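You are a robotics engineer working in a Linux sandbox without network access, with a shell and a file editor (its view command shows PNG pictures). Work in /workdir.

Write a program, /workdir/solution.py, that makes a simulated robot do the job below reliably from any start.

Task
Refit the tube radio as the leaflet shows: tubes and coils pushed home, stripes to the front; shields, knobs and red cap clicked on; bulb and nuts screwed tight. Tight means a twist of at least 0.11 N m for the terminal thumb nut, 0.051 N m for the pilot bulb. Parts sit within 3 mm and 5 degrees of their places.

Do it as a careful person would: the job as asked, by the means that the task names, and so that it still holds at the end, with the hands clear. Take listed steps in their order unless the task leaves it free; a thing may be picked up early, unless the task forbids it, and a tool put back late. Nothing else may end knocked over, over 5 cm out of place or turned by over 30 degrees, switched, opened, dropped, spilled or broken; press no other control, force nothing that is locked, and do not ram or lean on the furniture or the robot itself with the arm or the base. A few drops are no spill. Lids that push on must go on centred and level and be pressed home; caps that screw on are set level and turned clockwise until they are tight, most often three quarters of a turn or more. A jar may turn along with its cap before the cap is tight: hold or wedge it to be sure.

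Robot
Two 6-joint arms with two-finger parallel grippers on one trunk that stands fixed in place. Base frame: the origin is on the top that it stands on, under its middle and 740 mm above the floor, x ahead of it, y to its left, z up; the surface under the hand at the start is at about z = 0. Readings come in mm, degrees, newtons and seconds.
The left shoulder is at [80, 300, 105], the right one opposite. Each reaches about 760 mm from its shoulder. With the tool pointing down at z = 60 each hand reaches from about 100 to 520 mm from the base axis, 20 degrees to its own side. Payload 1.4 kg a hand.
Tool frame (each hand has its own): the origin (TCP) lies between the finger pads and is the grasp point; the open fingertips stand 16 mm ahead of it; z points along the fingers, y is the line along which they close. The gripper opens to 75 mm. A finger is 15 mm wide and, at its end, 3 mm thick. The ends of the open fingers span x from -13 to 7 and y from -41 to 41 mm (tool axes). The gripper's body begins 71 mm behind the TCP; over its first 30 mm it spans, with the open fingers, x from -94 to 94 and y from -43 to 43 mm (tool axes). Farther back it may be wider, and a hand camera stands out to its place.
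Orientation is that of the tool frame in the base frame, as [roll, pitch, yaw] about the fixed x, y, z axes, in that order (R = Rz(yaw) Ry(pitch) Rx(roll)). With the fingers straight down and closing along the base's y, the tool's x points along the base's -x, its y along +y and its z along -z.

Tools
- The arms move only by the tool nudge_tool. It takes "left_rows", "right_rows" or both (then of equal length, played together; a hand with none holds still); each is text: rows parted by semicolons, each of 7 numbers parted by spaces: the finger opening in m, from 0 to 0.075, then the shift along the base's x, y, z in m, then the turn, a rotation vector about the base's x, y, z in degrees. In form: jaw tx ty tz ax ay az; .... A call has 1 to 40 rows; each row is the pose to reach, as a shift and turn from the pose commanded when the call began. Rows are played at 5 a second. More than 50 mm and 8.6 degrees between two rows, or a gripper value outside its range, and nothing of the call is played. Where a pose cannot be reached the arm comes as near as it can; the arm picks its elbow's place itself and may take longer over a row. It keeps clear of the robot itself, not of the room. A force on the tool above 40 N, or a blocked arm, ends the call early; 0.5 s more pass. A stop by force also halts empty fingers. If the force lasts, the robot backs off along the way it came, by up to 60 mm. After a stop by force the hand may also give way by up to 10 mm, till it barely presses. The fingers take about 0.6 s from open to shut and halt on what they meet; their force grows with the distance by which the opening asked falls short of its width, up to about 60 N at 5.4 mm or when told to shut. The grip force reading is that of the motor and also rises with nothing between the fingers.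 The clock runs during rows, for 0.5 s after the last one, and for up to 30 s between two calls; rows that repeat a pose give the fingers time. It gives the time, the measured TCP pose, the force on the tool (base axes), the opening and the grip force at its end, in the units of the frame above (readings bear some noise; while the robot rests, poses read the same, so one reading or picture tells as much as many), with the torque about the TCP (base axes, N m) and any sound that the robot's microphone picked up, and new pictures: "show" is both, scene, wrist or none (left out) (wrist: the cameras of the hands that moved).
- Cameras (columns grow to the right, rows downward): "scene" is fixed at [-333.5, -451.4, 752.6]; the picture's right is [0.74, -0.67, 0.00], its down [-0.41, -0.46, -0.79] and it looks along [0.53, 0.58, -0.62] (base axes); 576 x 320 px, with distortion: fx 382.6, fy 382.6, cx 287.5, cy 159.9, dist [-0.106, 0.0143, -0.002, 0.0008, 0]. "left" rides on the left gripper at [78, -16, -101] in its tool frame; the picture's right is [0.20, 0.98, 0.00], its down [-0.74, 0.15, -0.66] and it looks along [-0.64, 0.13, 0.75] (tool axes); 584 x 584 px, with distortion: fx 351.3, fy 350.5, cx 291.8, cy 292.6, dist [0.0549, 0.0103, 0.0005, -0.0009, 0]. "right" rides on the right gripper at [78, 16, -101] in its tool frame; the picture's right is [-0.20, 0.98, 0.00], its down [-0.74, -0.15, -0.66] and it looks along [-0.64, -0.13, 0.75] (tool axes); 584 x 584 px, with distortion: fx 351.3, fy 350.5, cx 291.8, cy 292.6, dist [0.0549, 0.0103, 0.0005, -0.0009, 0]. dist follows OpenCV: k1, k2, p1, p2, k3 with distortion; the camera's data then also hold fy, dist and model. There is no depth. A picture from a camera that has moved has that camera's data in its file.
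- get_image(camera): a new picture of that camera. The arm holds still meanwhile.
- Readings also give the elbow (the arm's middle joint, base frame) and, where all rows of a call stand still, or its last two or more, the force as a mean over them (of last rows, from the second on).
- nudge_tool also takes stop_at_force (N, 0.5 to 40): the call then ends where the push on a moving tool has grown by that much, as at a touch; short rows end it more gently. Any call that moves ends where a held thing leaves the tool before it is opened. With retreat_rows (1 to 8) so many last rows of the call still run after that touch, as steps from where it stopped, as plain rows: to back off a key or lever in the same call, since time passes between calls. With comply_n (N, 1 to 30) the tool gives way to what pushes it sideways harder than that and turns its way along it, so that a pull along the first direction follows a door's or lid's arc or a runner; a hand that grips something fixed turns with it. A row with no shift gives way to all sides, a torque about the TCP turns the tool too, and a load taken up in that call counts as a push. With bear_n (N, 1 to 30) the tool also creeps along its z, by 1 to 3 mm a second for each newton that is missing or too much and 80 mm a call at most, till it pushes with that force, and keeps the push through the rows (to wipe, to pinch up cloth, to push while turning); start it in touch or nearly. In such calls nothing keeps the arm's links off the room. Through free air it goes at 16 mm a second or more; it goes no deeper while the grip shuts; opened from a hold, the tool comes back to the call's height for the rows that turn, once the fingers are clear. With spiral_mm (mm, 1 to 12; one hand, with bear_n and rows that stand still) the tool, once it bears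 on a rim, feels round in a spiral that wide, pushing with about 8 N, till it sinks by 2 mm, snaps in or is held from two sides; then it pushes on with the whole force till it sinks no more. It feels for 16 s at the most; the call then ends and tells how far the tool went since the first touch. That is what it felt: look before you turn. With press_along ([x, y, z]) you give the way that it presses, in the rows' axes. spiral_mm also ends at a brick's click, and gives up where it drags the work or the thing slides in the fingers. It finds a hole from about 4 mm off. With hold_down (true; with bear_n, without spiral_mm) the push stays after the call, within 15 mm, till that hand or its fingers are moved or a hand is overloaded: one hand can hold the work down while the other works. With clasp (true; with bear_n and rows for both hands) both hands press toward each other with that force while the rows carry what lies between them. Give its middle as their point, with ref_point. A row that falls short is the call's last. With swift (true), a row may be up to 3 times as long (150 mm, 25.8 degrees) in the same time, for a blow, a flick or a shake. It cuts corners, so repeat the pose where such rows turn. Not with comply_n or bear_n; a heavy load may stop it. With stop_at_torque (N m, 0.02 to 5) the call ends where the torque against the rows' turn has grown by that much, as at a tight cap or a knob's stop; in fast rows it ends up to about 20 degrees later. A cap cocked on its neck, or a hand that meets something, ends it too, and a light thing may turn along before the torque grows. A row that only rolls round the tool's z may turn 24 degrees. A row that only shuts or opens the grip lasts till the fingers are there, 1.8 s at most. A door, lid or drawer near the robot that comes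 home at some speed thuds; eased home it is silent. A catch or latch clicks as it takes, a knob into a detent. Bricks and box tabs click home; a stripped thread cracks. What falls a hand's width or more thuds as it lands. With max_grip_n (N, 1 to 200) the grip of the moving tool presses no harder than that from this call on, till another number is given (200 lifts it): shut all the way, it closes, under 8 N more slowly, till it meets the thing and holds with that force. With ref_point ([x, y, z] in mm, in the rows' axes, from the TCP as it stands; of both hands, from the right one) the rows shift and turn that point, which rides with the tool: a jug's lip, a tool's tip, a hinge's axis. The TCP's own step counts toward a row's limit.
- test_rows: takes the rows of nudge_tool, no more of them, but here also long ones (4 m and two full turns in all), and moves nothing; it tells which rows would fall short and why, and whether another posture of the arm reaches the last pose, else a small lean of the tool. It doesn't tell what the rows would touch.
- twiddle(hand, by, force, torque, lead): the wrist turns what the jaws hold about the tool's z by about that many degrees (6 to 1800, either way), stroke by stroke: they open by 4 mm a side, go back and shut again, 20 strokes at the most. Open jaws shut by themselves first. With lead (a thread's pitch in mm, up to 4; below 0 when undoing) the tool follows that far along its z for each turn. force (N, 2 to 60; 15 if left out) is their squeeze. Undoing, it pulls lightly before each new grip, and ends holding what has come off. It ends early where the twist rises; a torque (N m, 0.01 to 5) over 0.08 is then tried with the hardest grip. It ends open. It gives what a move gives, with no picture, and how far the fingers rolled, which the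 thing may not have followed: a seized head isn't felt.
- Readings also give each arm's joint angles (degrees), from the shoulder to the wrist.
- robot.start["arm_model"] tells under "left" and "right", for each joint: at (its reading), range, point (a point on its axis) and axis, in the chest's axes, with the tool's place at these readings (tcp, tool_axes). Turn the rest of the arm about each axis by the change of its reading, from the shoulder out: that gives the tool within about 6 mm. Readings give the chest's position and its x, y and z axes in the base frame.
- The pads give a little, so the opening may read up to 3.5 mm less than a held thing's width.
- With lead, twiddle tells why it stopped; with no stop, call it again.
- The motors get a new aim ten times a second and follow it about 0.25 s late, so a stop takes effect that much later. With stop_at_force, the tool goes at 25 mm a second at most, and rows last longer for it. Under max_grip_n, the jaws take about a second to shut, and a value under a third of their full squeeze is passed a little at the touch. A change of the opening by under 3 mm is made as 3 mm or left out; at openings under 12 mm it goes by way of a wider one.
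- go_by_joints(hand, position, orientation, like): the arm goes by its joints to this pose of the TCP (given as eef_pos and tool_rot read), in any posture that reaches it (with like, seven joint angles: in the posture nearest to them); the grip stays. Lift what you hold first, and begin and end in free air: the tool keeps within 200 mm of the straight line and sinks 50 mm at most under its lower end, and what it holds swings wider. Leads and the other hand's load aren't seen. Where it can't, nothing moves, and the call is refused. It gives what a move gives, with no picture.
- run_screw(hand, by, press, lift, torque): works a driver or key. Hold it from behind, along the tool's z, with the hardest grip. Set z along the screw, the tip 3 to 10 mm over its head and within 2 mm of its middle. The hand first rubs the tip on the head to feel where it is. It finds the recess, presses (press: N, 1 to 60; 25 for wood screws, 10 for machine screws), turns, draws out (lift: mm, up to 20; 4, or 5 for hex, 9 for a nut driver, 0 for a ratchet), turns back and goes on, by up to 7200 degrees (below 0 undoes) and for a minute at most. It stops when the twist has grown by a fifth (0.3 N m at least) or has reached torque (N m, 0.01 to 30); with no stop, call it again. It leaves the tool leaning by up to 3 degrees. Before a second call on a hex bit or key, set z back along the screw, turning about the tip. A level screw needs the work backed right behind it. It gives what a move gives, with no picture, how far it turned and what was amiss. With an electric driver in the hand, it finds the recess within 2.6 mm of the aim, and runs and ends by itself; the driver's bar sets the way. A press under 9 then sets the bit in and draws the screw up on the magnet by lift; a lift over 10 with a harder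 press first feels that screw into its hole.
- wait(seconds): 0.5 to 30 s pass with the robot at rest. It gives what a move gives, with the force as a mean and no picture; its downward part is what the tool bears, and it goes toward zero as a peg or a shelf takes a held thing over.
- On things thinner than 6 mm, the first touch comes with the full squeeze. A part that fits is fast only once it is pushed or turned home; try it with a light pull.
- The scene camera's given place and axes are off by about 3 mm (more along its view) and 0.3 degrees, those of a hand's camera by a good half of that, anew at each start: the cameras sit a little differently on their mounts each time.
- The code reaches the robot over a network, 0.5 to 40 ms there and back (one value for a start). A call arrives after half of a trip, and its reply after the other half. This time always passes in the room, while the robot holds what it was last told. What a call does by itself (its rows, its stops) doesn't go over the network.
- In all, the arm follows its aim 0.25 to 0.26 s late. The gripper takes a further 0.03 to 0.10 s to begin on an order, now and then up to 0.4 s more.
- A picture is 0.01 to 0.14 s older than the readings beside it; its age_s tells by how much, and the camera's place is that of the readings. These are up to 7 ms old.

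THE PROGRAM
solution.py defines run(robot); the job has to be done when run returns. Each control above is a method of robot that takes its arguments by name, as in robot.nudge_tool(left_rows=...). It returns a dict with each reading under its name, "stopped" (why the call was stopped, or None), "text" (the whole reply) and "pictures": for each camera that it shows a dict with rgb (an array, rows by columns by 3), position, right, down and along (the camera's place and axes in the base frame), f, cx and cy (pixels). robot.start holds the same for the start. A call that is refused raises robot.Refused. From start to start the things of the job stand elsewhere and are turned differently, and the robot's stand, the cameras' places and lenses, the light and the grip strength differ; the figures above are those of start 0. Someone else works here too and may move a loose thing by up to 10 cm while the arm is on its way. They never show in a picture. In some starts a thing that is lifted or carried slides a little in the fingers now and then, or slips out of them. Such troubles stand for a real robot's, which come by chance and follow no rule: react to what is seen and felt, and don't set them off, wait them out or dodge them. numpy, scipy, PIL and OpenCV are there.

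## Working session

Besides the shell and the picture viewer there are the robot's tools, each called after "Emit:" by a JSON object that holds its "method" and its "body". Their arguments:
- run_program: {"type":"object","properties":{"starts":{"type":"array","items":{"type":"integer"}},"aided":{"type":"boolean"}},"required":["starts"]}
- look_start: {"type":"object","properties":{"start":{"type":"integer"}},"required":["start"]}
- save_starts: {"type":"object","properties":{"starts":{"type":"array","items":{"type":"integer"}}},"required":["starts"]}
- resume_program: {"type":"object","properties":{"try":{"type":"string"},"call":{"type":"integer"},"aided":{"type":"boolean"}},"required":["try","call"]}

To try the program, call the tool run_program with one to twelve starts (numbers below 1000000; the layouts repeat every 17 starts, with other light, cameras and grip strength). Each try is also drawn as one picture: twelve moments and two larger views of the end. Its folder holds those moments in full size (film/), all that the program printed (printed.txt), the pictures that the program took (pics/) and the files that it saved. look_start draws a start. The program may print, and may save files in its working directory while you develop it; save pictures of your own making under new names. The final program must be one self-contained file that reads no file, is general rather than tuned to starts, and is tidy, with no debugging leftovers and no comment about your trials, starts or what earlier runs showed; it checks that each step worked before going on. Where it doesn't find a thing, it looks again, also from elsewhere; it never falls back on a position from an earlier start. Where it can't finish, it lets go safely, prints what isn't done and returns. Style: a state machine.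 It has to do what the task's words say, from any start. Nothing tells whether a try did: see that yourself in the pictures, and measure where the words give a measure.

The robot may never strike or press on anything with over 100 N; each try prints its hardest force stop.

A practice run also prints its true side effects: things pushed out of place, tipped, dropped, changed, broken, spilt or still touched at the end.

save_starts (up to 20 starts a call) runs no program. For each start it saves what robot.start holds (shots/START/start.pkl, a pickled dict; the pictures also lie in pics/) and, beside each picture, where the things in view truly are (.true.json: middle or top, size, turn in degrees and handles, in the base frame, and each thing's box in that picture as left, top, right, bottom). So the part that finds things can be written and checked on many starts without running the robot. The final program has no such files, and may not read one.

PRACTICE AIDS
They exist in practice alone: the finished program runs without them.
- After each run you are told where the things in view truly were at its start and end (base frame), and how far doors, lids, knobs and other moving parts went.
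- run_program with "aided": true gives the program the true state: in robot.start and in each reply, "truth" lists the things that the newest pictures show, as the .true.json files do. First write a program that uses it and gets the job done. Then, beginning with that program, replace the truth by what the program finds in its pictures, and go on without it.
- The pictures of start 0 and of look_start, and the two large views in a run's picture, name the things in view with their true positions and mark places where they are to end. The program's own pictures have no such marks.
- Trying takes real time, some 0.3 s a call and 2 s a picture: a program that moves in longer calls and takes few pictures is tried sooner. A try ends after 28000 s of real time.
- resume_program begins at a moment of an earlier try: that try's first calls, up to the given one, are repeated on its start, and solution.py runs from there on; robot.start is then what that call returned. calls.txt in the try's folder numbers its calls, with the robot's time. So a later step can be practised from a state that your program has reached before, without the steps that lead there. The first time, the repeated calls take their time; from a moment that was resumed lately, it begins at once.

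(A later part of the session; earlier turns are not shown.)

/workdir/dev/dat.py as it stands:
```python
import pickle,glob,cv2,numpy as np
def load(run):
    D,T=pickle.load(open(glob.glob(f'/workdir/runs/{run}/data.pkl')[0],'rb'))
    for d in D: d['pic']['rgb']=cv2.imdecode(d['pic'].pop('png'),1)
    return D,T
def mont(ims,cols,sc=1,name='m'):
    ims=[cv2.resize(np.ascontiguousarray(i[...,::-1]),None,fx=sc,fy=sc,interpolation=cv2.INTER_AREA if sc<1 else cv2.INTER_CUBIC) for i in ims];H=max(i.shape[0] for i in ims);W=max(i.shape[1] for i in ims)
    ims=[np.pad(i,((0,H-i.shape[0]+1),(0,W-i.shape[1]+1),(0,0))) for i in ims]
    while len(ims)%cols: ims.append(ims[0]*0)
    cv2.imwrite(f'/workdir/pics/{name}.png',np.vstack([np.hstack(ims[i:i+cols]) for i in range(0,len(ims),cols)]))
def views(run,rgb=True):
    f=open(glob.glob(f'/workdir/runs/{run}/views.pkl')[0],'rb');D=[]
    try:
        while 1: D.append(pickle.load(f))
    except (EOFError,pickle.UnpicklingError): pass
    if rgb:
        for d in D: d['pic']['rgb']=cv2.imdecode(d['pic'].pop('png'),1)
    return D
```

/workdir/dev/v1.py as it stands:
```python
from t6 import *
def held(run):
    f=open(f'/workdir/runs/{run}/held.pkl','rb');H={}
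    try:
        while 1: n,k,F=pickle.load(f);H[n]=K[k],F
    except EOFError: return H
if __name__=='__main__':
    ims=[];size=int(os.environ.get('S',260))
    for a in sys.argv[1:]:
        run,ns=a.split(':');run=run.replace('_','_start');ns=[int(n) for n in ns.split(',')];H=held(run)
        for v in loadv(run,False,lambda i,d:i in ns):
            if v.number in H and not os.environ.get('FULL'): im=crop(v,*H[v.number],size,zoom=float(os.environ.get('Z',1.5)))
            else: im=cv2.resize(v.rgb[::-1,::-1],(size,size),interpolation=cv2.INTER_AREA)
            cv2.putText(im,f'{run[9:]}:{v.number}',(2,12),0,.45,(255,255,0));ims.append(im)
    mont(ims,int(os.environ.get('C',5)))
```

```bash
cd /workdir && wc runs/021_start22/log.txt && grep -E "^(MOVE|DONE|TROUBLE|stand)" runs/021_start22/log.txt | cut -c1-200 | head -50; grep -v "^   look" runs/021_start22/log.txt | cut -c1-260 | head -64; grep real runs/021_start22/log.txt | tail -1; awk '{print $3,$4}' runs/021_start22/calls.txt | cut -c1-14 | sort | uniq -c | sort -rn | head; sed -n 100,104p runs/021_start22/calls.txt | cut -c1-200
```

```text
  18599  254646 1484887 runs/021_start22/log.txt
stand [-0.4 0.2] clutter [('[620. -322.]', '[28. 36.]')] leaflet [76. 213. 150.] holders ['[71.3 108.2]', '[44.2 117.4]']
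MOVE thumb nut 331 cost 0.1 left pitch 0 [466.3 420.5 7.] -> [254. 408. 56.] True cpu 0.1
DONE 1 thumb nut 563 True T[0. 0. 0.] y-18/-90 t0/0
MOVE thumb nut 569 cost 1.4 left pitch 0 [456.8 314.3 7.] -> [254. 358. 56.] True cpu 0.1
DONE 2 thumb nut 808 True T[0. 0. 0.] y105/-90 t0/0
MOVE pilot bulb 850 cost 9.3 right pitch -48 [323. -48.8 7.5] -> [254. 108. 52.] True cpu 0.1
MOVE pilot bulb 895 cost 0.0 left pitch 0 [254. 108. 73.9] -> [254. 108. 58.9] True cpu 0.0
DONE 3 pilot bulb 1041 True T[0. 0. 0.] y-49/-90 t0/0
MOVE red cap 1052 cost 14.4 left pitch -90 [151.3 -40.4 13.3] -> [218.3 -26.7 13.8] False cpu 0.9
MOVE red cap 1101 cost 7.4 right pitch 75 [201.5 -17.7 13.3] -> [254. 108. 50.] True cpu 0.9
MOVE red cap 1159 cost 0.1 left pitch 12 [254. 108. 70.6] -> [254. 108. 51.1] True cpu 0.0
DONE 4 red cap 1185 True T[0. 0. 0.5] y-110/-90 t0/0
MOVE large knob 1193 cost 0.5 left pitch 12 [109.7 -111.4 10.] -> [254. 232. 53.] True cpu 0.1
TROUBLE insert large knob Trouble('the large knob does not go into its place')
MOVE large knob 1430 cost 0.5 left pitch 12 [109.6 -111.8 10.] -> [254. 232. 53.] True cpu 0.1
TROUBLE insert large knob Trouble('the large knob does not go into its place')
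MOVE small knob 1662 cost 6.2 right pitch 48 [418.4 -261.1 10.] -> [254. 298. 53.] True cpu 0.1
TROUBLE fasten small knob Trouble('stopped in row 11 (right hand): the arm was blocked; the commanded pose is now the measured one')
MOVE small knob 1734 cost 0.2 left pitch 12 [254. 298. 64.9] -> [254. 298. 54.9] True cpu 0.0
DONE 5 small knob 1760 True T[0. 0. 0.] y-54/-90 t0/0
MOVE small knob 1769 cost 1.2 right pitch 24 [252. -242.4 10.] -> [254. 168. 53.] True cpu 0.1
TROUBLE pick small knob Trouble('the fingers do not get round the small knob')
MOVE small knob 1794 cost 1.2 right pitch 24 [253.2 -240.9 10.] -> [254. 168. 53.] True cpu 0.1
TROUBLE pick small knob Trouble('the fingers do not get round the small knob')
MOVE large knob 1841 cost 0.5 left pitch 12 [182.8 -150.9 10.] -> [254. 232. 53.] True cpu 0.1
TROUBLE insert large knob Trouble('the large knob does not go into its place')
MOVE large knob 2110 cost 0.5 left pitch 12 [181.9 -151.1 10.] -> [254. 232. 53.] True cpu 0.1
TROUBLE insert large knob Trouble('the large knob does not go into its place')
MOVE small knob 2398 cost 1.2 right pitch 24 [254.9 -238.9 10.] -> [254. 168. 53.] True cpu 0.1
TROUBLE pick small knob Trouble('the fingers do not get round the small knob')
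MOVE small knob 2424 cost 1.2 right pitch 24 [256.1 -241.4 10.] -> [254. 168. 53.] True cpu 0.1
TROUBLE pick small knob Trouble('the fingers do not get round the small knob')
MOVE large knob 2459 cost 0.5 left pitch 12 [179.9 -152.1 10.] -> [254. 232. 53.] True cpu 0.1
TROUBLE insert large knob NoWay('there is no free way for the arm')
MOVE large knob 2553 cost 0.5 left pitch 12 [179.8 -152.1 10.] -> [254. 232. 53.] True cpu 0.1
TROUBLE insert large knob Trouble('the large knob does not go into its place')
MOVE small knob 2857 cost 1.2 right pitch 24 [253.2 -238. 10.] -> [254. 168. 53.] True cpu 0.1
TROUBLE pick small knob Trouble('the fingers do not get round the small knob')
MOVE small knob 2884 cost 1.2 right pitch 24 [256.8 -240.3 10.] -> [254. 168. 53.] True cpu 0.1
TROUBLE pick small knob Trouble('the fingers do not get round the small knob')
MOVE large knob 2911 cost 0.5 left pitch 12 [184.1 -153.7 10.] -> [254. 232. 53.] True cpu 0.1
TROUBLE pick large knob NoWay('there is no free way for the arm')
MOVE large knob 2941 cost 0.5 left pitch 12 [199.7 -163.3 10.] -> [254. 232. 53.] True cpu 0.1
TROUBLE insert large knob Trouble('the large knob does not go into its place')
MOVE small knob 3179 cost 4.1 left pitch 36 [260.9 -235.9 10.] -> [254. 168. 53.] True cpu 0.1
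TROUBLE insert small knob Trouble('the small knob does not go into its place')
MOVE small knob 3431 cost 4.5 left pitch 36 [261.8 -243.9 10.] -> [254. 168. 53.] True cpu 0.1
DONE 6 small knob 3592 True T[0. 0. 0.] y30/-90 t0/0
MOVE large knob 3601 cost 0.5 left pitch 12 [199.2 -162.6 10.] -> [254. 232. 53.] True cpu 0.1
TROUBLE insert large knob Trouble('the large knob does not go into its place')
 SURVEY  0.0 real 0 cpu 0
  refused left [20.1 -8.9 10.1 -6.5 -46.1 41.7] [-62.1 -14.5 15.8 -6.5 30.5 -49.4]
  refused left [20.1 -8.9 10.1 -6.5 -46.1 41.7] [-73. -8.8 25.3 -9.7 45.9 -40.6]
  refused left [29.7 -8.7 26.3 -6.5 -59.4 28.7] [-62.1 -14.5 15.8 -6.5 30.5 -49.4]
  refused left [20.1 -8.9 10.1 -6.5 -46.1 41.7] [-73. -1.8 15.3 -9.7 45.9 -40.6]
  refused left [42.6 -9.3 24.4 -7.1 -45.2 38.6] [-62.1 -14.5 15.8 -6.5 30.5 -49.4]
  refused left [28.4 -10.7 10.3 -27.7 -57.8 42.7] [-62.1 -14.5 15.8 -6.5 30.5 -49.4]
  refused left [20.1 -8.9 10.1 -6.5 -46.1 41.7] [-63.9 -12.5 8.4 -28.1 40.4 -37.3]
  refused left [32.5 -17.2 16.9 -6.5 -42.7 44.] [-62.1 -14.5 15.8 -6.5 30.5 -49.4]
  refused left [32.5 -17.2 16.9 -6.5 -42.7 44.] [-73. -8.8 25.3 -9.7 45.9 -40.6]
  refused left [42.6 -2.3 14.4 -7.1 -45.2 38.6] [-62.1 -14.5 15.8 -6.5 30.5 -49.4]
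  refused left [20.1 -8.9 10.1 -6.5 -46.1 41.7] [-73. -16.8 25.3 -9.7 45.9 -40.6]
  refused left [19.3 -17.3 -0.5 -21.8 -51.8 33.9] [-68.9 0.8 18.3 -6.5 37.9 -35.4]
  refused left [-64.9 -20.5 22.9 -35.5 40.3 -20.] [-73. -1.8 25.3 -9.7 45.9 -40.6]
  refused left [46.7 0.3 17.4 -6.5 -53.2 43.9] [-62.1 -14.5 15.8 -6.5 30.5 -49.4]
  refused left [32.5 -17.2 16.9 -6.5 -42.7 44.] [-73. -1.8 15.3 -9.7 45.9 -40.6]
  refused left [29.7 -8.7 26.3 -6.5 -59.4 28.7] [-63.9 -12.5 8.4 -28.1 40.4 -37.3]
  refused left [42.6 -9.3 24.4 -7.1 -45.2 38.6] [-63.9 -12.5 8.4 -28.1 40.4 -37.3]
  refused left [42.6 -2.3 24.4 -7.1 -45.2 38.6] [-66.8 -16. -3.3 -6.5 22.7 -44.2]
  refused left [19.3 -17.3 -0.5 -21.8 -51.8 33.9] [-62.1 -14.5 15.8 -6.5 30.5 -49.4]
  refused left [28.4 -10.7 10.3 -27.7 -57.8 42.7] [-73. -1.8 15.3 -9.7 45.9 -40.6]
  refused left [32.5 -17.2 16.9 -6.5 -42.7 44.] [-63.9 -12.5 8.4 -28.1 40.4 -37.3]
  refused left [39.7 -13.1 5.8 -17.3 -45.4 16.4] [-68.9 0.8 18.3 -6.5 37.9 -35.4]
  refused left [42.6 -17.3 24.4 -7.1 -45.2 38.6] [-62.1 -14.5 15.8 -6.5 30.5 -49.4]
  refused left [36. -16.1 32. -6.5 -60.3 61.3] [-62.1 -14.5 15.8 -6.5 30.5 -49.4]
  refused left [42.6 -2.3 14.4 -7.1 -45.2 38.6] [-63.9 -12.5 8.4 -28.1 40.4 -37.3]
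  refused left [20.1 -8.9 10.1 -6.5 -46.1 41.7] [-73. -6.8 5.3 -9.7 45.9 -40.6]
  refused left [19.3 -17.3 -0.5 -21.8 -51.8 33.9] [-73. -8.8 25.3 -9.7 45.9 -40.6]
  refused left [-71.4 -22. -1.1 -37.7 52. -25.8] [-73. -1.8 25.3 -9.7 45.9 -40.6]
  refused left [43.8 -16.1 29.7 -6.5 -51.7 44.1] [-62.1 -14.5 15.8 -6.5 30.5 -49.4]
  refused left [46.7 0.3 17.4 -6.5 -53.2 43.9] [-63.9 -12.5 8.4 -28.1 40.4 -37.3]
  refused left [37.9 -6.1 8.8 -19.4 -64.5 49.6] [-62.1 -14.5 15.8 -6.5 30.5 -49.4]
  refused left [28.4 -10.7 10.3 -27.7 -57.8 42.7] [-63.9 -12.5 8.4 -28.1 40.4 -37.3]
  refused left [39.7 -13.1 5.8 -17.3 -45.4 16.4] [-62.1 -14.5 15.8 -6.5 30.5 -49.4]
  refused left [32.5 -17.2 16.9 -6.5 -42.7 44.] [-73. -16.8 25.3 -9.7 45.9 -40.6]
  refused left [42.6 -7.3 4.4 -7.1 -45.2 38.6] [-68.9 0.8 18.3 -6.5 37.9 -35.4]
  refused left [20.1 -8.9 10.1 -6.5 -46.1 41.7] [-83.1 -16.7 17.8 -6.5 48.5 -35.3]
  refused left [39.7 -13.1 5.8 -17.3 -45.4 16.4] [-73. -8.8 25.3 -9.7 45.9 -40.6]
  refused left [42.6 -17.3 24.4 -7.1 -45.2 38.6] [-73. -1.8 15.3 -9.7 45.9 -40.6]
  refused left [42.6 -2.3 14.4 -7.1 -45.2 38.6] [-73. -16.8 25.3 -9.7 45.9 -40.6]
  refused left [29.7 -8.7 26.3 -6.5 -59.4 28.7] [-73. -6.8 5.3 -9.7 45.9 -40.6]
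  refused left [28.4 -10.7 10.3 -27.7 -57.8 42.7] [-73. -16.8 25.3 -9.7 45.9 -40.6]
  refused left [19.3 -17.3 -0.5 -21.8 -51.8 33.9] [-71.7 -15.7 30.6 -7.6 39.5 -35.2]
  refused left [19.3 -17.3 -0.5 -21.8 -51.8 33.9] [-73. -1.8 15.3 -9.7 45.9 -40.6]
  refused left [29.7 -8.7 26.3 -6.5 -59.4 28.7] [-83.1 -16.7 17.8 -6.5 48.5 -35.3]
  refused left [42.6 -20. -4. -8. 0. 38.6] [-73. -1.8 25.3 -9.7 45.9 -40.6]
  refused left [44.2 -22.5 -2. -35.1 -39.2 53.5] [-73. -1.8 25.3 -9.7 45.9 -40.6]
  refused left [42.6 -2.3 24.4 -7.1 -45.2 38.6] [-73. -20. -4. -8. 0. -40.6]
  refused left [20.1 -8.9 10.1 -6.5 -46.1 41.7] [-75.9 -12.7 6.7 -19.9 45.8 -62.9]
  refused left [20.1 -8.9 10.1 -6.5 -46.1 41.7] [-66.8 -16. -3.3 -6.5 22.7 -44.2]
  refused left [37.9 -6.1 8.8 -19.4 -64.5 49.6] [-73. -1.8 15.3 -9.7 45.9 -40.6]
  refused left [42.6 -2.3 24.4 -7.1 -45.2 38.6] [-73. -13.8 -6.7 -9.7 45.9 -40.6]
  refused left [42.6 -7.3 4.4 -7.1 -45.2 38.6] [-62.1 -14.5 15.8 -6.5 30.5 -49.4]
  refused left [42.6 -14.3 -7.6 -7.1 -45.2 38.6] [-73. -1.8 25.3 -9.7 45.9 -40.6]
  refused left [42.6 -9.3 24.4 -7.1 -45.2 38.6] [-73. -6.8 5.3 -9.7 45.9 -40.6]
  refused left [42.6 -7.3 4.4 -7.1 -45.2 38.6] [-73. -8.8 25.3 -9.7 45.9 -40.6]
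  refused left [42.6 -17.3 24.4 -7.1 -45.2 38.6] [-63.9 -12.5 8.4 -28.1 40.4 -37.3]
  refused left [39.7 -13.1 5.8 -17.3 -45.4 16.4] [-73. -1.8 15.3 -9.7 45.9 -40.6]
  refused left [29.8 -5.4 28.7 -6.5 -54.3 64.] [-73. -6.8 5.3 -9.7 45.9 -40.6]
  refused left [29.7 -8.7 26.3 -6.5 -59.4 28.7] [-75.9 -12.7 6.7 -19.9 45.8 -62.9]
  refused left [42.6 -2.3 24.4 -7.1 -45.2 38.6] [-69.8 -18.8 -10.1 -11.9 36.3 -24.4]
  refused left [36. -16.1 32. -6.5 -60.3 61.3] [-63.9 -12.5 8.4 -28.1 40.4 -37.3]
  refused left [20.1 -8.9 10.1 -6.5 -46.1 41.7] [-59.9 -0.6 9.1 -35. 38.5 -40.]
  refused left [29.7 -8.7 26.3 -6.5 -59.4 28.7] [-66.8 -16. -3.3 -6.5 22.7 -44.2]
 FINISH  4295.9 real 8292 cpu 173
  17381 s test_rows
   2126 s nudge_tool
100 34.4 s test_rows
101 34.4 s test_rows
102 34.4 s test_rows
103 34.5 s test_rows
104 34.5 s test_rows
```

```bash
cd /workdir && grep -v "^  refused" runs/021_start22/log.txt > /tmp/l.txt; grep -n "MOVE large" /tmp/l.txt | head -2; grep -v "^   look" /tmp/l.txt | cut -c1-400 | head -62
```

```text
208:MOVE large knob 1193 cost 0.5 left pitch 12 [109.7 -111.4 10.] -> [254. 232. 53.] True cpu 0.1
306:MOVE large knob 1430 cost 0.5 left pitch 12 [109.6 -111.8 10.] -> [254. 232. 53.] True cpu 0.1
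 SURVEY  0.0 real 0 cpu 0
  stock +thunut84 +redcoi79 +yelcoi77 +pilbul73 +redcap72 +thunut72 +larkno70 +blucoi70 +slitub67 +slitub65 +smakno63 +tubshi59 +smakno54 +powtub53 +powtub53 +rectub51![632. -275. 20.] +tubshi50 +pilbul48![693. 73. 8.] +rectub40![391. 625. 40.] missing []
stand [-0.4 0.2] clutter [('[620. -322.]', '[28. 36.]')] leaflet [76. 213. 150.] holders ['[71.3 108.2]', '[44.2 117.4]']
 CHOOSE s1 309.8 real 1470 cpu 38
 INSPECT  309.8 real 1470 cpu 38
  stock +thunut62 -thunut84 missing []
  insp 51 0.84 (0.62, '[0.6 -0.2 0.]', 'T[-0.3 -0.5 0.] y-109/-90 t0/0')
 PLAN s2 330.7 real 1481 cpu 39
MOVE thumb nut 331 cost 0.1 left pitch 0 [466.3 420.5 7.] -> [254. 408. 56.] True cpu 0.1
 PICK  330.7 real 1481 cpu 39
  refit 52 [-0.7 -0.1 -0. 0. 0. 0.] 0.66 False T[0.4 -0.4 0.] y-109/-90 t0/0
  refit 53 [0.8 -1.5 0. 0. 0. 0.] 0.59 False T[-0.4 1.1 0.] y-109/-90 t0/0
  close [-1.9 -0. 1.9 0. -0.1 -0.] 20.3 trim [0. 0. 0.]
  meas 54 [-0.3 0.1 -0. -0. 1.1 -0.] 0.74/31 T[-0.9 1.4 0.3] y-109/-90 t1/1 
 INSERT  342.7 real 1492 cpu 39
  meas 55 [0. 0. -0.1 -0. -0.1 -0.] 0.63/27 T[0.2 0.1 0.6] y-20/-0 t1/0 
  plate [0.4 0.1 -0.1 0. -0. -0.]
  meas 56 [0.1 -0. 0.1 0. 0.1 0.] 0.59/25 T[-0.2 -0. 0.1] y-20/-0 t1/0 
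  plate [0.5 0.1 -0.1 0. -0. 0.]
  line [-0.2 -0. -1.1] trim [0. 0. 0.] 352
   push 5 [0.3 -0.1 5.7 -0.1 0.3] [-4. -1.2 -0.8] 
 FASTEN  354.7 real 1506 cpu 40
   push 3 [0.1 0. 5.7 -0.1 0.3] [1.1 0.9 3.3] 
   push 1 [0. -0. 5.9 -0.1 0.3] [0.3 0. 1.7] 
   stroke 57 35 h 5.5 w 19.0 [-0.07, -0.01, 0.05]  T[-0.5 -0.1 6.1] y-19/0 t0/0
   stroke 58 35 h 3.6 w 19.0 [0.04, -0.23, 0.03]  T[-0.5 -0.1 6.1] y113/0 t0/0
   stroke 59 35 h 4.4 w 19.2 [-0.07, -0.05, 0.03]  T[-0.5 -0.1 5.1] y-112/0 t0/0
   stroke 60 35 h 4.4 w 20.0 [0.11, -0.19, -0.01]  T[-0.5 -0.1 4.1] y22/0 t0/0
   stroke 61 35 h 3.0 w 20.4 [0.0, -0.22, 0.08]  T[-0.5 -0.1 4.1] y148/0 t0/0
   stroke 62 35 h 0.9 w 19.3 [-0.03, -0.02, 0.05]  T[-0.5 -0.1 3.1] y-91/0 t0/0
   stroke 63 35 h 0.6 w 19.2 [-0.04, -0.19, 0.01]  T[-0.5 -0.1 2.1] y23/0 t0/0
   stroke 64 35 h -0.9 w 19.2 [0.12, -0.11, 0.05]  T[-0.5 -0.1 2.1] y156/0 t0/0
   stroke 65 35 h -0.7 w 20.0 [-0.07, -0.03, 0.07]  T[-0.5 -0.1 1.1] y-69/0 t0/0
   stroke 66 35 h 0.1 w 20.4 [-0.04, 0.02, -0.11] stopped in row 11  T[-0.5 -0.1 0.1] y57/0 t0/0
   stroke 67 35 h -1.7 w 19.2 [0.01, 0.07, -0.12] stopped in row 3 ( T[-0.5 -0.1 0.1] y-14/0 t0/0
   stroke 68 61 h -1.5 w 19.0 [0.0, -0.01, -0.01] stopped in row 5 ( T[-0.5 -0.1 0.1] y-17/0 t0/0
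 CHECK  562.1 real 1740 cpu 41
  gauge 69 -0.7 T[0. 0. 0.] y-18/-90 t0/0
DONE 1 thumb nut 563 True T[0. 0. 0.] y-18/-90 t0/0
 CHOOSE s3 562.8 real 1741 cpu 41
 INSPECT  562.8 real 1741 cpu 41
  stock +thunut79 -thunut72 missing []
  insp 71 0.72 (0.79, '[-0. -0.4 0.]', 'T[0.2 -0.3 0.] y124/-90 t0/0')
 PLAN s4 569.2 real 1747 cpu 42
MOVE thumb nut 569 cost 1.4 left pitch 0 [456.8 314.3 7.] -> [254. 358. 56.] True cpu 0.1
 PICK  569.2 real 1747 cpu 42
  refit 72 [0.4 -0.3 -0.1 0. 0. 0.] 0.72 False T[-0.2 0. 0.1] y124/-90 t0/0
  refit 73 [0.2 0.1 -0.1 0. 0. 0.] 0.62 False T[-0.4 -0. 0.1] y124/-90 t0/0
  close [0.3 0. -0. 0. 0.1 0.5] 20.2 trim [-0. -1.1 -1.5]
  meas 74 [-1. 0.2 -0.4 -0.1 -0.5 0.] 0.73/31 T[-0.2 -0.2 1.2] y125/-90 t1/0 
 INSERT  586.7 real 1761 cpu 42
  meas 75 [0.1 0. -0. 0. 1.1 -0.] 0.70/29 T[-0.2 -0.7 1.] y105/-110 t1/1 
  plate [0.2 0.2 0.1 -0. 0. 0.]
  meas 76 [0.1 -0.1 -0. 0. -0.2 0.] 0.65/27 T[-0.4 -0. 1.3] y105/-110 t0/0 
  plate [0.3 0.2 0.2 0. 0. 0.]
  line [-0.2 0.1 -0.3] trim [0. 0. 0.] 596
   push 5 [0.7 0.7 4.6 -0. 0.1] [0.7 -0.2 2.1] 
 FASTEN  597.7 real 1774 cpu 43
   push 3 [0.7 0.4 4.6 -0. 0.1] [0.8 1.4 4.3] 
   push 1 [0.5 0.4 4.8 -0. 0.1] [3.2 0.7 2.9] 
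   stroke 77 35 h 3.8 w 19.2 [0.07, -0.01, 0.08]  T[-0.3 -0.2 5.8] y105/-110 t0/0
   stroke 78 35 h 4.3 w 20.3 [-0.08, 0.01, 0.06]  T[-0.3 -0.2 5.8] y-124/-110 t0/0
```

```bash
cd /workdir && n=$(grep -n "MOVE large" /tmp/l.txt | head -1 | cut -d: -f1); sed -n "$n,+45p" /tmp/l.txt | grep -v -E "push (8|11|3) " | cut -c1-150;  n=$(grep -n "MOVE small" /tmp/l.txt | head -1 | cut -d: -f1); sed -n "$n,+85p" /tmp/l.txt | grep -v -E "look|real" | cut -c1-170; cat runs/020_start18/log.txt | cut -c1-500 | head
```

```text
MOVE large knob 1193 cost 0.5 left pitch 12 [109.7 -111.4 10.] -> [254. 232. 53.] True cpu 0.1
 PICK  1192.7 real 2733 cpu 61
  refit 127 [-0.1 -0.6 0.5 0. 0. 0.] 0.84 False T[1.4 0. -0.5] y9/-90 t0/0
  refit 128 [-1.4 -0.3 1.1 0. 0. 0.] 0.80 False T[2.8 0.3 -1.6] y9/-90 t0/0
  close [0.6 0. -3.2 -0. 0.3 -0.] 35.3 trim [-1.1 -0.4 -2.9]
  meas 129 [0.3 -0.4 -0.8 -0.1 -0.5 0.] 0.84/92 T[3.2 0.3 -2.1] y9/-90 t1/1 
 INSERT  1207.2 real 2745 cpu 61
  meas 130 [-0. 0. 0.1 -0. 0.1 -0.] 0.82/89 T[3. 1.4 -3.2] y8/-90 t0/0 
  plate [-0. -0.3 0.1 0.1 -0.1 -0.1]
  meas 131 [-0. -0. 0. 0. -0.1 -0.] 0.81/88 T[2.4 1.3 -3.2] y9/-90 t0/0 
  plate [0.2 -0.5 0.2 0.1 -0. -0.1]
  line [0.1 -0.1 -0.3] trim [-0.1 -0.2 0.1] 1223
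   push 5 [0.1 0.3 15.2 -0.1 -0.5] [-1.2 0.3 6.5] 
   push 14 [-0.2 0.9 14.5 0.1 -0.4] [-0.1 0.2 13.9] 
   push 1 [0.3 0.2 15.4 -0. -0.4] [-2.7 -0.2 0.1] 
  meas 132 [-0. 0. 0. -0. 0.2 0.] 0.77/84 T[2.6 1.1 -2.6] y9/-90 t0/0 
  plate [0.1 -0.1 0.1 0.1 0. -0.]
  line [-0.2 0.2 -0.6] trim [-0.1 -0.8 -0.3] 1241
  feel 1 [0.2 0.3 15.3]
   push 5 [-0.2 0.2 15.3 -0. -0.6] [0.3 -0.2 6.1] 
   push 14 [-0.6 0.5 14.7 0.1 -0.4] [-1.2 0. 14.4] 
   push 1 [0.1 -0.3 15.3 -0.1 -0.4] [-2.1 0.1 1.8] 
  meas 133 [0. 0. -0. -0. 0.1 0.] 0.79/86 T[2.8 0.2 -2.5] y9/-90 t0/0 
  plate [-0. 0.1 0.2 0.1 -0.1 0.]
  line [-0.3 -0.1 0.5] trim [-0.2 -0.6 -1.] 1261
  feel 2 [0.5 0.8 15.1]
   push 5 [0.2 0.6 15.1 0.1 -0.4] [-0.4 0.3 5.6] 
   push 14 [-0.4 0.6 14.7 0.2 -0.3] [0.7 -0.4 14.3] 
   push 1 [-0. 0.2 15.6 -0.1 -0.5] [-0.3 0.4 1.1] 
  meas 134 [0.1 -0. -0.1 0.1 0.2 -0.] 0.78/86 T[3. 0.6 -2.6] y9/-90 t1/0 
  plate [0.1 -0.1 0.2 0. -0. -0.1]
  line [-0.3 0. 0.1] trim [0.2 -0.9 -0.5] 1282
   push 5 [-0.4 0.1 15.3 -0. -0.4] [-0.6 0.5 5.7] 
   push 14 [-0.6 0.5 14.8 0.2 -0.1] [0.5 0.1 14.5] 
MOVE small knob 1662 cost 6.2 right pitch 48 [418.4 -261.1 10.] -> [254. 298. 53.] True cpu 0.1
  refit 157 [0.3 0.8 0.2 0. 0. 0.] 0.46 False T[-1.8 1.3 -0.2] y-84/-90 t0/0
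  refit 158 [0.7 -1.1 0.3 0. 0. 0.] 0.41 False T[-2.4 2.4 -0.5] y-84/-90 t0/0
  close [-0. 0. 0.4 0. -0. 0.] 23.7 trim [-2.6 -2.6 -1.5]
  meas 159 [-0.2 0.1 -0.4 -0.1 0.5 0.] 0.63/30 T[-2.8 1.3 -0.2] y-84/-90 t1/1 
  meas 160 [-0. -0.4 -0.1 0.1 -0.2 -0.] 0.75/37 T[-0.2 -1.5 0.9] y-33/-40 t1/1 
  plate [-0.4 -0.3 -0.1 -0. 0. 0.1]
  meas 161 [0.1 -0. -0. 0. 0.4 -0.] 0.70/35 T[-0. -0.9 1.5] y-33/-40 t0/0 
  plate [-0.1 -0. -0.1 -0.1 -0. -0.]
  line [1.4 0.8 1.9] trim [-1.1 -0.7 2.1] 1701
   push 5 [-2.8 -1.9 10.3 -1.2 0.6] [-1.6 -0.3 2.9] 
   push 8 [-2.4 -2.4 9.3 -1. 0.5] [0.1 4.5 9.3] 
   push 11 [-2.8 -3.1 7.1 -1.3 0.6] [-0.8 -2.7 10.1] 
   push 14 [-3. -4.4 5.2 -1.8 0.7] [-1.4 -2. 14.3] 
   push 8 [-1.9 -2.5 8.7 -0.5 0.2] [-0.5 0.3 9.1] 
   push 12 [-2.9 -3.8 6.3 -1.4 0.7] [-0.2 -1.1 11.5] 
   push 16 [-3. -4.8 4.5 -1.2 0.5] [-0.6 -0.7 15.1] 
   push 20 [-3.3 -6.7 0.3 -1.8 0.6] [-1.4 -0.6 19.2] 
   push 24 [-4. -7.3 -6.3 -2.3 0.8] [-1.6 0.7 23.2] 
  STOP right stopped in row 11 (right hand): the arm was blocked; the commanded pose is now the measured one [72.5 47.2 -32.2 -68.4 -1. -4.3] [-4.6 -10.7 0.1]
TROUBLE fasten small knob Trouble('stopped in row 11 (right hand): the arm was blocked; the commanded pose is now the measured one')
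  gauge 162 1.9 T[0. 0. 1.] y-53/-90 t0/0
MOVE small knob 1734 cost 0.2 left pitch 12 [254. 298. 64.9] -> [254. 298. 54.9] True cpu 0.0
  refit 163 [-1.2 -0.1 0.2 0. 0. 0.] 0.43 False T[1.2 0.1 -1.1] y-53/-90 t0/0
  refit 164 [-0.5 -0.1 0.2 0. 0. 0.] 0.39 False T[1.7 0.2 -1.2] y-53/-90 t0/0
  close [0.8 -0. -0.1 -0. 0.4 -0.1] 23.5 trim [-0.1 -1.3 1.]
   push 8 [-1.1 0.2 1.1 0.3 -0.1] [-1.3 1.3 8.9] 
   push 12 [-1.3 0.2 0.9 0.3 -0.1] [0.5 -0.4 12.8] 
   push 16 [-1.4 0.5 0.6 0.4 -0.2] [-0.1 -0.7 16.2] 
  heard snap
   push 20 [-1.9 0.2 -2.2 0.5 0.4] [-1.1 1.4 16.2] snap
   push 3 [-0.6 -0.2 0.2 0.4 -0.3] [0.7 0.4 7.] snap
   push 1 [-0.4 -0.2 0.3 0.4 -0.2] [-1.9 0.9 2.4] snap
  gauge 165 1.5 T[0. 0. 0.] y-54/-90 t0/0
DONE 5 small knob 1760 True T[0. 0. 0.] y-54/-90 t0/0
  stock +smakno55 -smakno54 missing []
  insp 167 0.54 (0.55, '[1.8 -0.6 0.]', 'T[-0. 1.4 0.] y-92/-90 t0/0')
MOVE small knob 1769 cost 1.2 right pitch 24 [252. -242.4 10.] -> [254. 168. 53.] True cpu 0.1
  refit 168 [1.7 2.8 0.1 0. 0. 0.] 0.46 False T[-1.7 0.6 0.9] y-89/-90 t4/0
TROUBLE pick small knob Trouble('the fingers do not get round the small knob')
  stock +smakno46 -smakno55 missing []
  insp 170 0.55 (0.46, '[-0.5 -1.3 -0.1]', 'T[0.8 0.9 0.] y-88/-90 t0/0')
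MOVE small knob 1794 cost 1.2 right pitch 24 [253.2 -240.9 10.] -> [254. 168. 53.] True cpu 0.1
  refit 171 [1.6 -0.5 0.2 0. 0. 0.] 0.36 False T[-0.9 1.4 -0.2] y-88/-90 t0/0
TROUBLE pick small knob Trouble('the fingers do not get round the small knob')
  stock -larkno80 missing ['large knob']
  insp 173 0.80 None
  stock +larkno78![183. -151. 10.] +smakno62 -smakno46 missing []
  stock +larkno77![183. -151. 10.] -larkno78![183. -151. 10.] missing []
  insp 177 0.78 (0.77, '[-0.4 -0.4 0.]', 'T[1.2 -0.1 0.] y10/-90 t0/0')
MOVE large knob 1841 cost 0.5 left pitch 12 [182.8 -150.9 10.] -> [254. 232. 53.] True cpu 0.1
pilot bulb 12 11.7 [10. 11.  6. 16.  8.  6. 10. 16.  9. 11.] 
pilot bulb 20 18.0 [ 3. 14. 12. 10. 12.  9. 22. 16. 17. 18.] 
pilot bulb 30 26.1 [10. 11. 10. 12. 15. 18. 27. 22. 13. 14.] 
pilot bulb 45 40.7 [ 8. 10. 16. 11. 21. 28. 26. 25. 16. 12.] 
pilot bulb 200 57.5 [12. 12. 13. 16. 24. 32. 33. 32. 17. 11.] 
thumb nut 12 9.8 [11.  6.  8.  8.  8.  3. 10. -2.  3.  2.] 
thumb nut 20 16.1 [12. 16. 10. 15. 13. 10. -1. -1.  5. 19.] 
thumb nut 30 26.6 [14. 20. 15. -1. 12.  8.  6. -5.  8. 38.] 
thumb nut 45 36.7 [25. 30. 33. 27. 23. 14. -4. -6.  5. 31.] 
thumb nut 200 57.1 [21. 40. 48. 36. 26. 16. 10. -6.  9. 49.] 
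```

```bash
cd /workdir/dev && export OMP_NUM_THREADS=1 OPENBLAS_NUM_THREADS=1 && S=320 C=4 Z=1.2 python v1.py 021_22:126,127,128,130,157,158,160,165,168,171,69,164 && cp ../pics/m.png ../pics/m2.png && FULL=1 S=320 C=4 python v1.py 021_22:166,168,171,172; n=$(grep -n "MOVE small knob 1769" /tmp/l.txt | head -1 | cut -d: -f1); sed -n "$((n-7)),+32p" /tmp/l.txt | cut -c1-150
```

```text
 CHOOSE s19 1760.3 real 3461 cpu 72
 INSPECT  1760.3 real 3461 cpu 72
   look [250.2 -241.8 10.] (166, 'right', '[-96. -22.7 121.9]')
   look [250.2 -241.8 10.] (167, 'right', '[-45.9 39. 136.2]')
  stock +smakno55 -smakno54 missing []
  insp 167 0.54 (0.55, '[1.8 -0.6 0.]', 'T[-0. 1.4 0.] y-92/-90 t0/0')
 PLAN s20 1769.1 real 3468 cpu 73
MOVE small knob 1769 cost 1.2 right pitch 24 [252. -242.4 10.] -> [254. 168. 53.] True cpu 0.1
 PICK  1769.1 real 3468 cpu 73
  refit 168 [1.7 2.8 0.1 0. 0. 0.] 0.46 False T[-1.7 0.6 0.9] y-89/-90 t4/0
TROUBLE pick small knob Trouble('the fingers do not get round the small knob')
 RECOVER  1786.4 real 3479 cpu 73
 CHOOSE s21 1788.7 real 3480 cpu 73
 INSPECT  1788.7 real 3480 cpu 73
   look [253.7 -239.6 10.1] (169, 'right', '[-96.2 -24.1 120.6]')
   look [253.7 -239.6 10.1] (170, 'right', '[-46.5 38.5 136.]')
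  stock +smakno46 -smakno55 missing []
  insp 170 0.55 (0.46, '[-0.5 -1.3 -0.1]', 'T[0.8 0.9 0.] y-88/-90 t0/0')
 PLAN s22 1794.2 real 3485 cpu 74
MOVE small knob 1794 cost 1.2 right pitch 24 [253.2 -240.9 10.] -> [254. 168. 53.] True cpu 0.1
 PICK  1794.2 real 3485 cpu 74
  refit 171 [1.6 -0.5 0.2 0. 0. 0.] 0.36 False T[-0.9 1.4 -0.2] y-88/-90 t0/0
TROUBLE pick small knob Trouble('the fingers do not get round the small knob')
 RECOVER  1813.5 real 3497 cpu 74
 CHOOSE s23 1815.8 real 3498 cpu 74
 INSPECT  1815.8 real 3498 cpu 74
   look [106.9 -112.5 11.7] (172, 'right', '[-153.4 -5.8 124.2]')
   look [106.9 -112.5 11.7] (173, 'right', '[-43.7 -8.1 185.]')
  stock -larkno80 missing ['large knob']
  insp 173 0.80 None
   look [106.9 -112.5 20.] (174, 'right', '[-72.8 -92.1 236.2]')
   look [106.9 -112.5 20.] (175, 'left', '[-11.6 81.5 266.8]')
  stock +larkno78![183. -151. 10.] +smakno62 -smakno46 missing []
```

View /workdir/pics/m2.png

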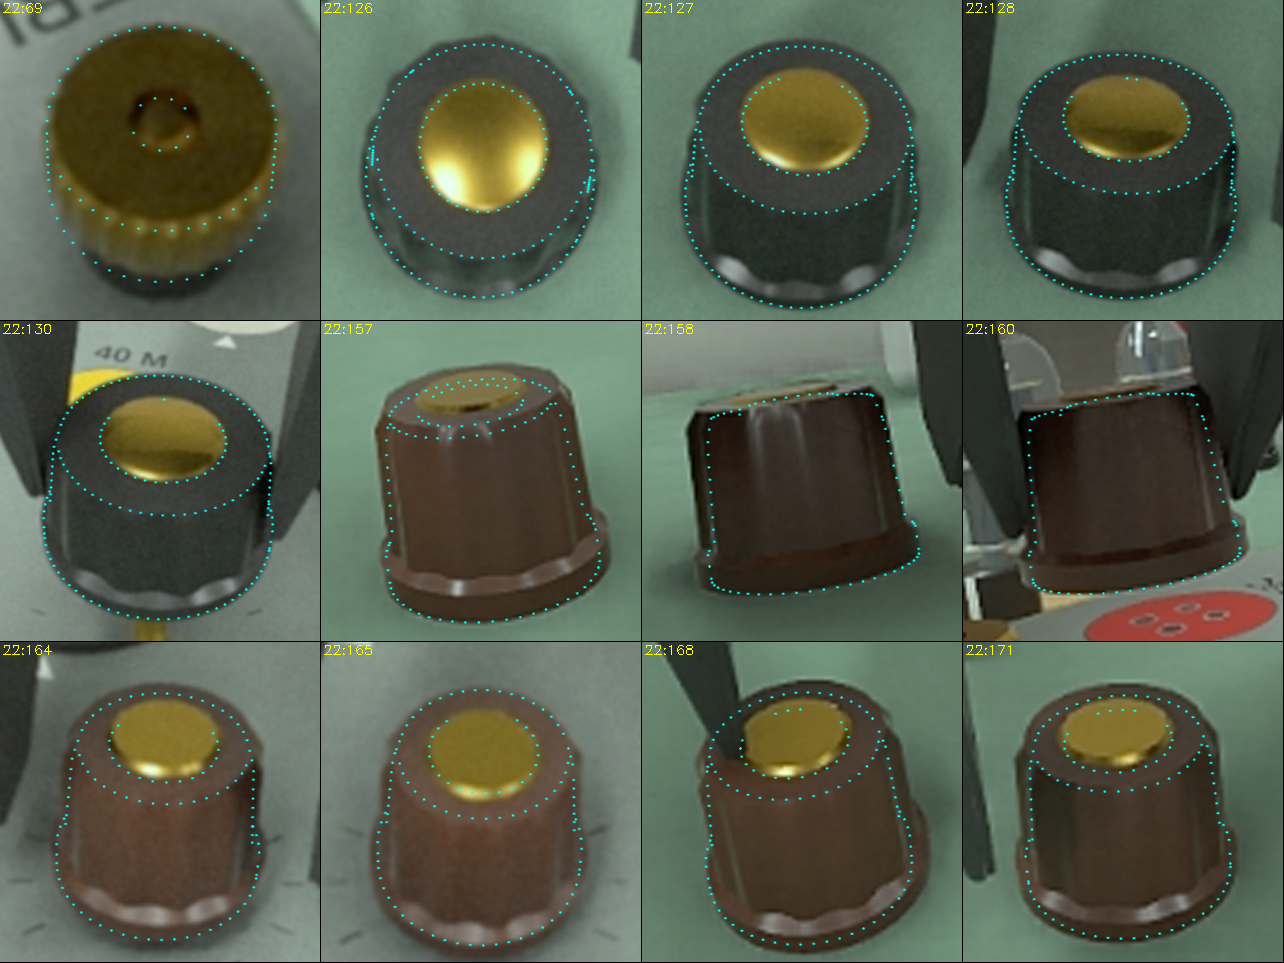

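View /workdir/pics/m.png

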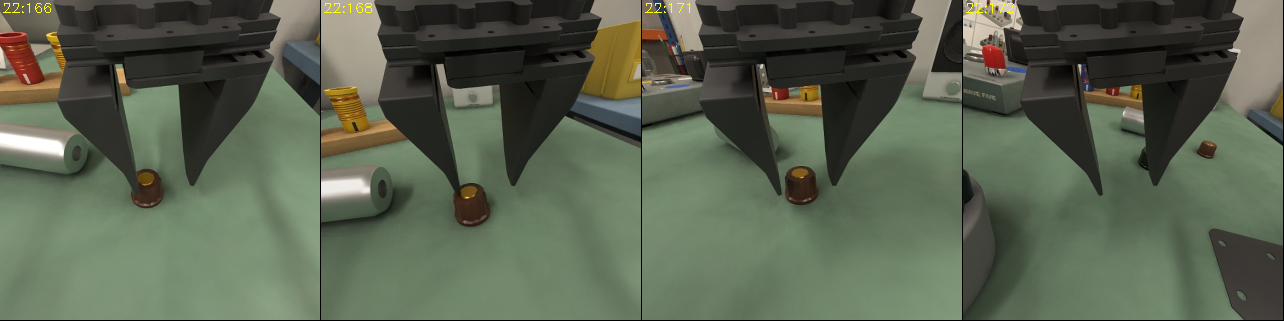

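```bash
cd /workdir/dev && export OMP_NUM_THREADS=1 OPENBLAS_NUM_THREADS=1 && cat > q4.py <<'E'
from t6 import *
L=open('../runs/021_start22/log.txt').read().split('\n');out=[];n=0
for i,l in enumerate(L):
    if l.startswith('  refused'):
        if not n: first=l
        n+=1
    elif n:
        print(n,first,'|',l[:70]);n=0;h=first.split()[1];a,b=[np.array(x.split(),float) for x in re.findall(r'\[(.*?)\]',first)];out.append((h,a,b))
D=views('021_start22',False)
for i in (166,167,168,171): print(D[i]['joints'],D[i]['values'])
pickle.dump((out,[D[i]['joints'] for i in (166,167,168,171)]),open('R.pkl','wb'))
E
python q4.py; sed -n '/^def run/,$p' ../runs/019_start19/solution.py; cut -c1-420 ../runs/019_start19/log.txt | head -8
```

```text
5152   refused left [20.1 -8.9 10.1 -6.5 -46.1 41.7] [-62.1 -14.5 15.8 -6.5 30.5 -49.4] |    look [392.3 32.3 55.] (30, 'right', '[14.5 -61.6 231.8]')
1501   refused left [29. -18.1 34.1 -17.5 1.3 97.3] [-54.9 -12.2 32.8 -61.8 -5.6 -28.8] |    look [322.9 -47.9 7.5] (90, 'right', '[-93.9 127.2 139.5]')
1788   refused left [-74.7 42.5 -29.7 -21.1 -14.1 -66.2] [60. -20. -4. -8. 0. 0.] |    look [184.5 -149. 11.8] (191, 'left', '[-162.4 21.2 126.4]')
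2664   refused left [-74.4 41.7 -29.5 -21.1 -15. -66.3] [60. -20. -4. -8. 0. 0.] |    look [254. -240.8 10.] (206, 'left', '[-180. 50.5 97.4]')
826   refused left [-75.5 43.5 -32.2 -18.8 -12.8 -65.4] [-16. -15.3 20.1 -18.5 11.1 74.2] | TROUBLE insert large knob NoWay('there is no free way for the arm')
1784   refused left [-75.4 42.8 -31.3 -19.7 -12.9 -65.6] [60. -20. -4. -8. 0. 0.] |    look [181.6 -150. 12.] (218, 'left', '[-162.6 22.4 125.6]')
2679   refused left [-74.9 42. -28.6 -21.3 -13.5 -66.6] [60. -20. -4. -8. 0. 0.] |    look [253.7 -236.4 10.4] (233, 'left', '[-147. 26.2 148.3]')
794   refused left [60. -20.2 -2.8 -9.3 0.2 -0.1] [-75.2 45.3 -36. -16.5 -12.2 -65.7] | TROUBLE pick large knob NoWay('there is no free way for the arm')
[ 14.5 -11.3  43.9 -39.7   1.1   0.2] [ 1.4 -4.3  0.6 -0.1 -0.8  0.2  0.2  0.   0.7 -0.4  2.1  0.   0.   0.4  0.7  0.1  0.1  0.1  0.1 -1.3  2.1 -0.2  0.1 -0.1 -0.1]
[  2.4  -3.   39.1 -33.1   4.3 -41.1] [ 1.4 -4.3  0.6 -0.1 -0.8  0.2  0.2  0.   0.7 -0.4  2.1  0.   0.   0.4  0.7  0.1  0.1  0.1  0.1 -1.3  2.1 -0.2  0.1 -0.1 -0.1]
[ 16.4 -24.5  53.5 -49.9  -4.9 -18. ] [ 1.4 -4.3  0.6 -0.1 -0.8  0.2  0.2  0.   0.7 -0.4  2.1  0.   0.   0.4  0.7  0.1  0.1  0.1  0.1 -1.3  2.1 -0.2  0.1 -0.1 -0.1]
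[ 12.2 -21.9  52.8 -47.2  12.5  33.9] [ 1.4 -4.3  0.6 -0.1 -0.8  0.2  0.2  0.   0.7 -0.4  2.1  0.   0.   0.4  0.7  0.1  0.1  0.1  0.1 -1.3  2.1 -0.2  0.1 -0.1 -0.1]
def run(robot):
    import re
    robot.start = robot.nudge_tool(left_rows='0.049 0 0 0 0 0 0', right_rows='0.049 0 0 0 0 0 0', show='both')
    a = Arm(robot, 'left'); T = a.aim; rng = np.random.default_rng(0); out = []
    a.send([shifted(T, (0, 0, -20))]); pr([k for k in a.reply], [l for l in a.reply['text'].split('\n') if not l.startswith(('left_', 'right_', 'chest'))]); a.aim = a.read_pose
    a.send([shifted(T, (20, 0, 20))]); j0 = np.array([0, -5, 20, -30, 0, 0.]); a.travel(j0, []); j0 = backward('left', a.aim)
    B = foot_blocks(pose((60, 300, 0)))+mast_blocks(pose())
    while len(out) < 260:
        j = rng.uniform([-120, -50, -65, -120, -70, -114], [110, 80, 85, -2, 70, 114]); J = np.linspace(j0, j, 41)[1:]
        r, h = a.room(J, B, 49)
        if h.min() < 0 or (r.min() > 12 and len(out) % 3) or forward('left', j)[2, 3] > 200: continue
        try: t = robot.test_rows(left_rows=rows(a, forward('left', J)))['text']
        except robot.Refused as e: t = 'refused '+str(e)
        out.append((J, t))
    pickle.dump(out, open('tr.pkl', 'wb'))
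['stopped', 'text', 'clock', 'left_eef_pos', 'left_tool_rot', 'left_ft_force', 'left_ft_torque', 'left_width', 'left_grip_force', 'left_joint angles', 'left_elbow', 'left hand out of reach, approached as far as the arm can', 'right_eef_pos', 'right_tool_rot', 'right_ft_force', 'right_ft_torque', 'right_width', 'right_grip_force', 'right_joint angles', 'right_elbow', "left joints allow a turn about the tool's z of", '
```

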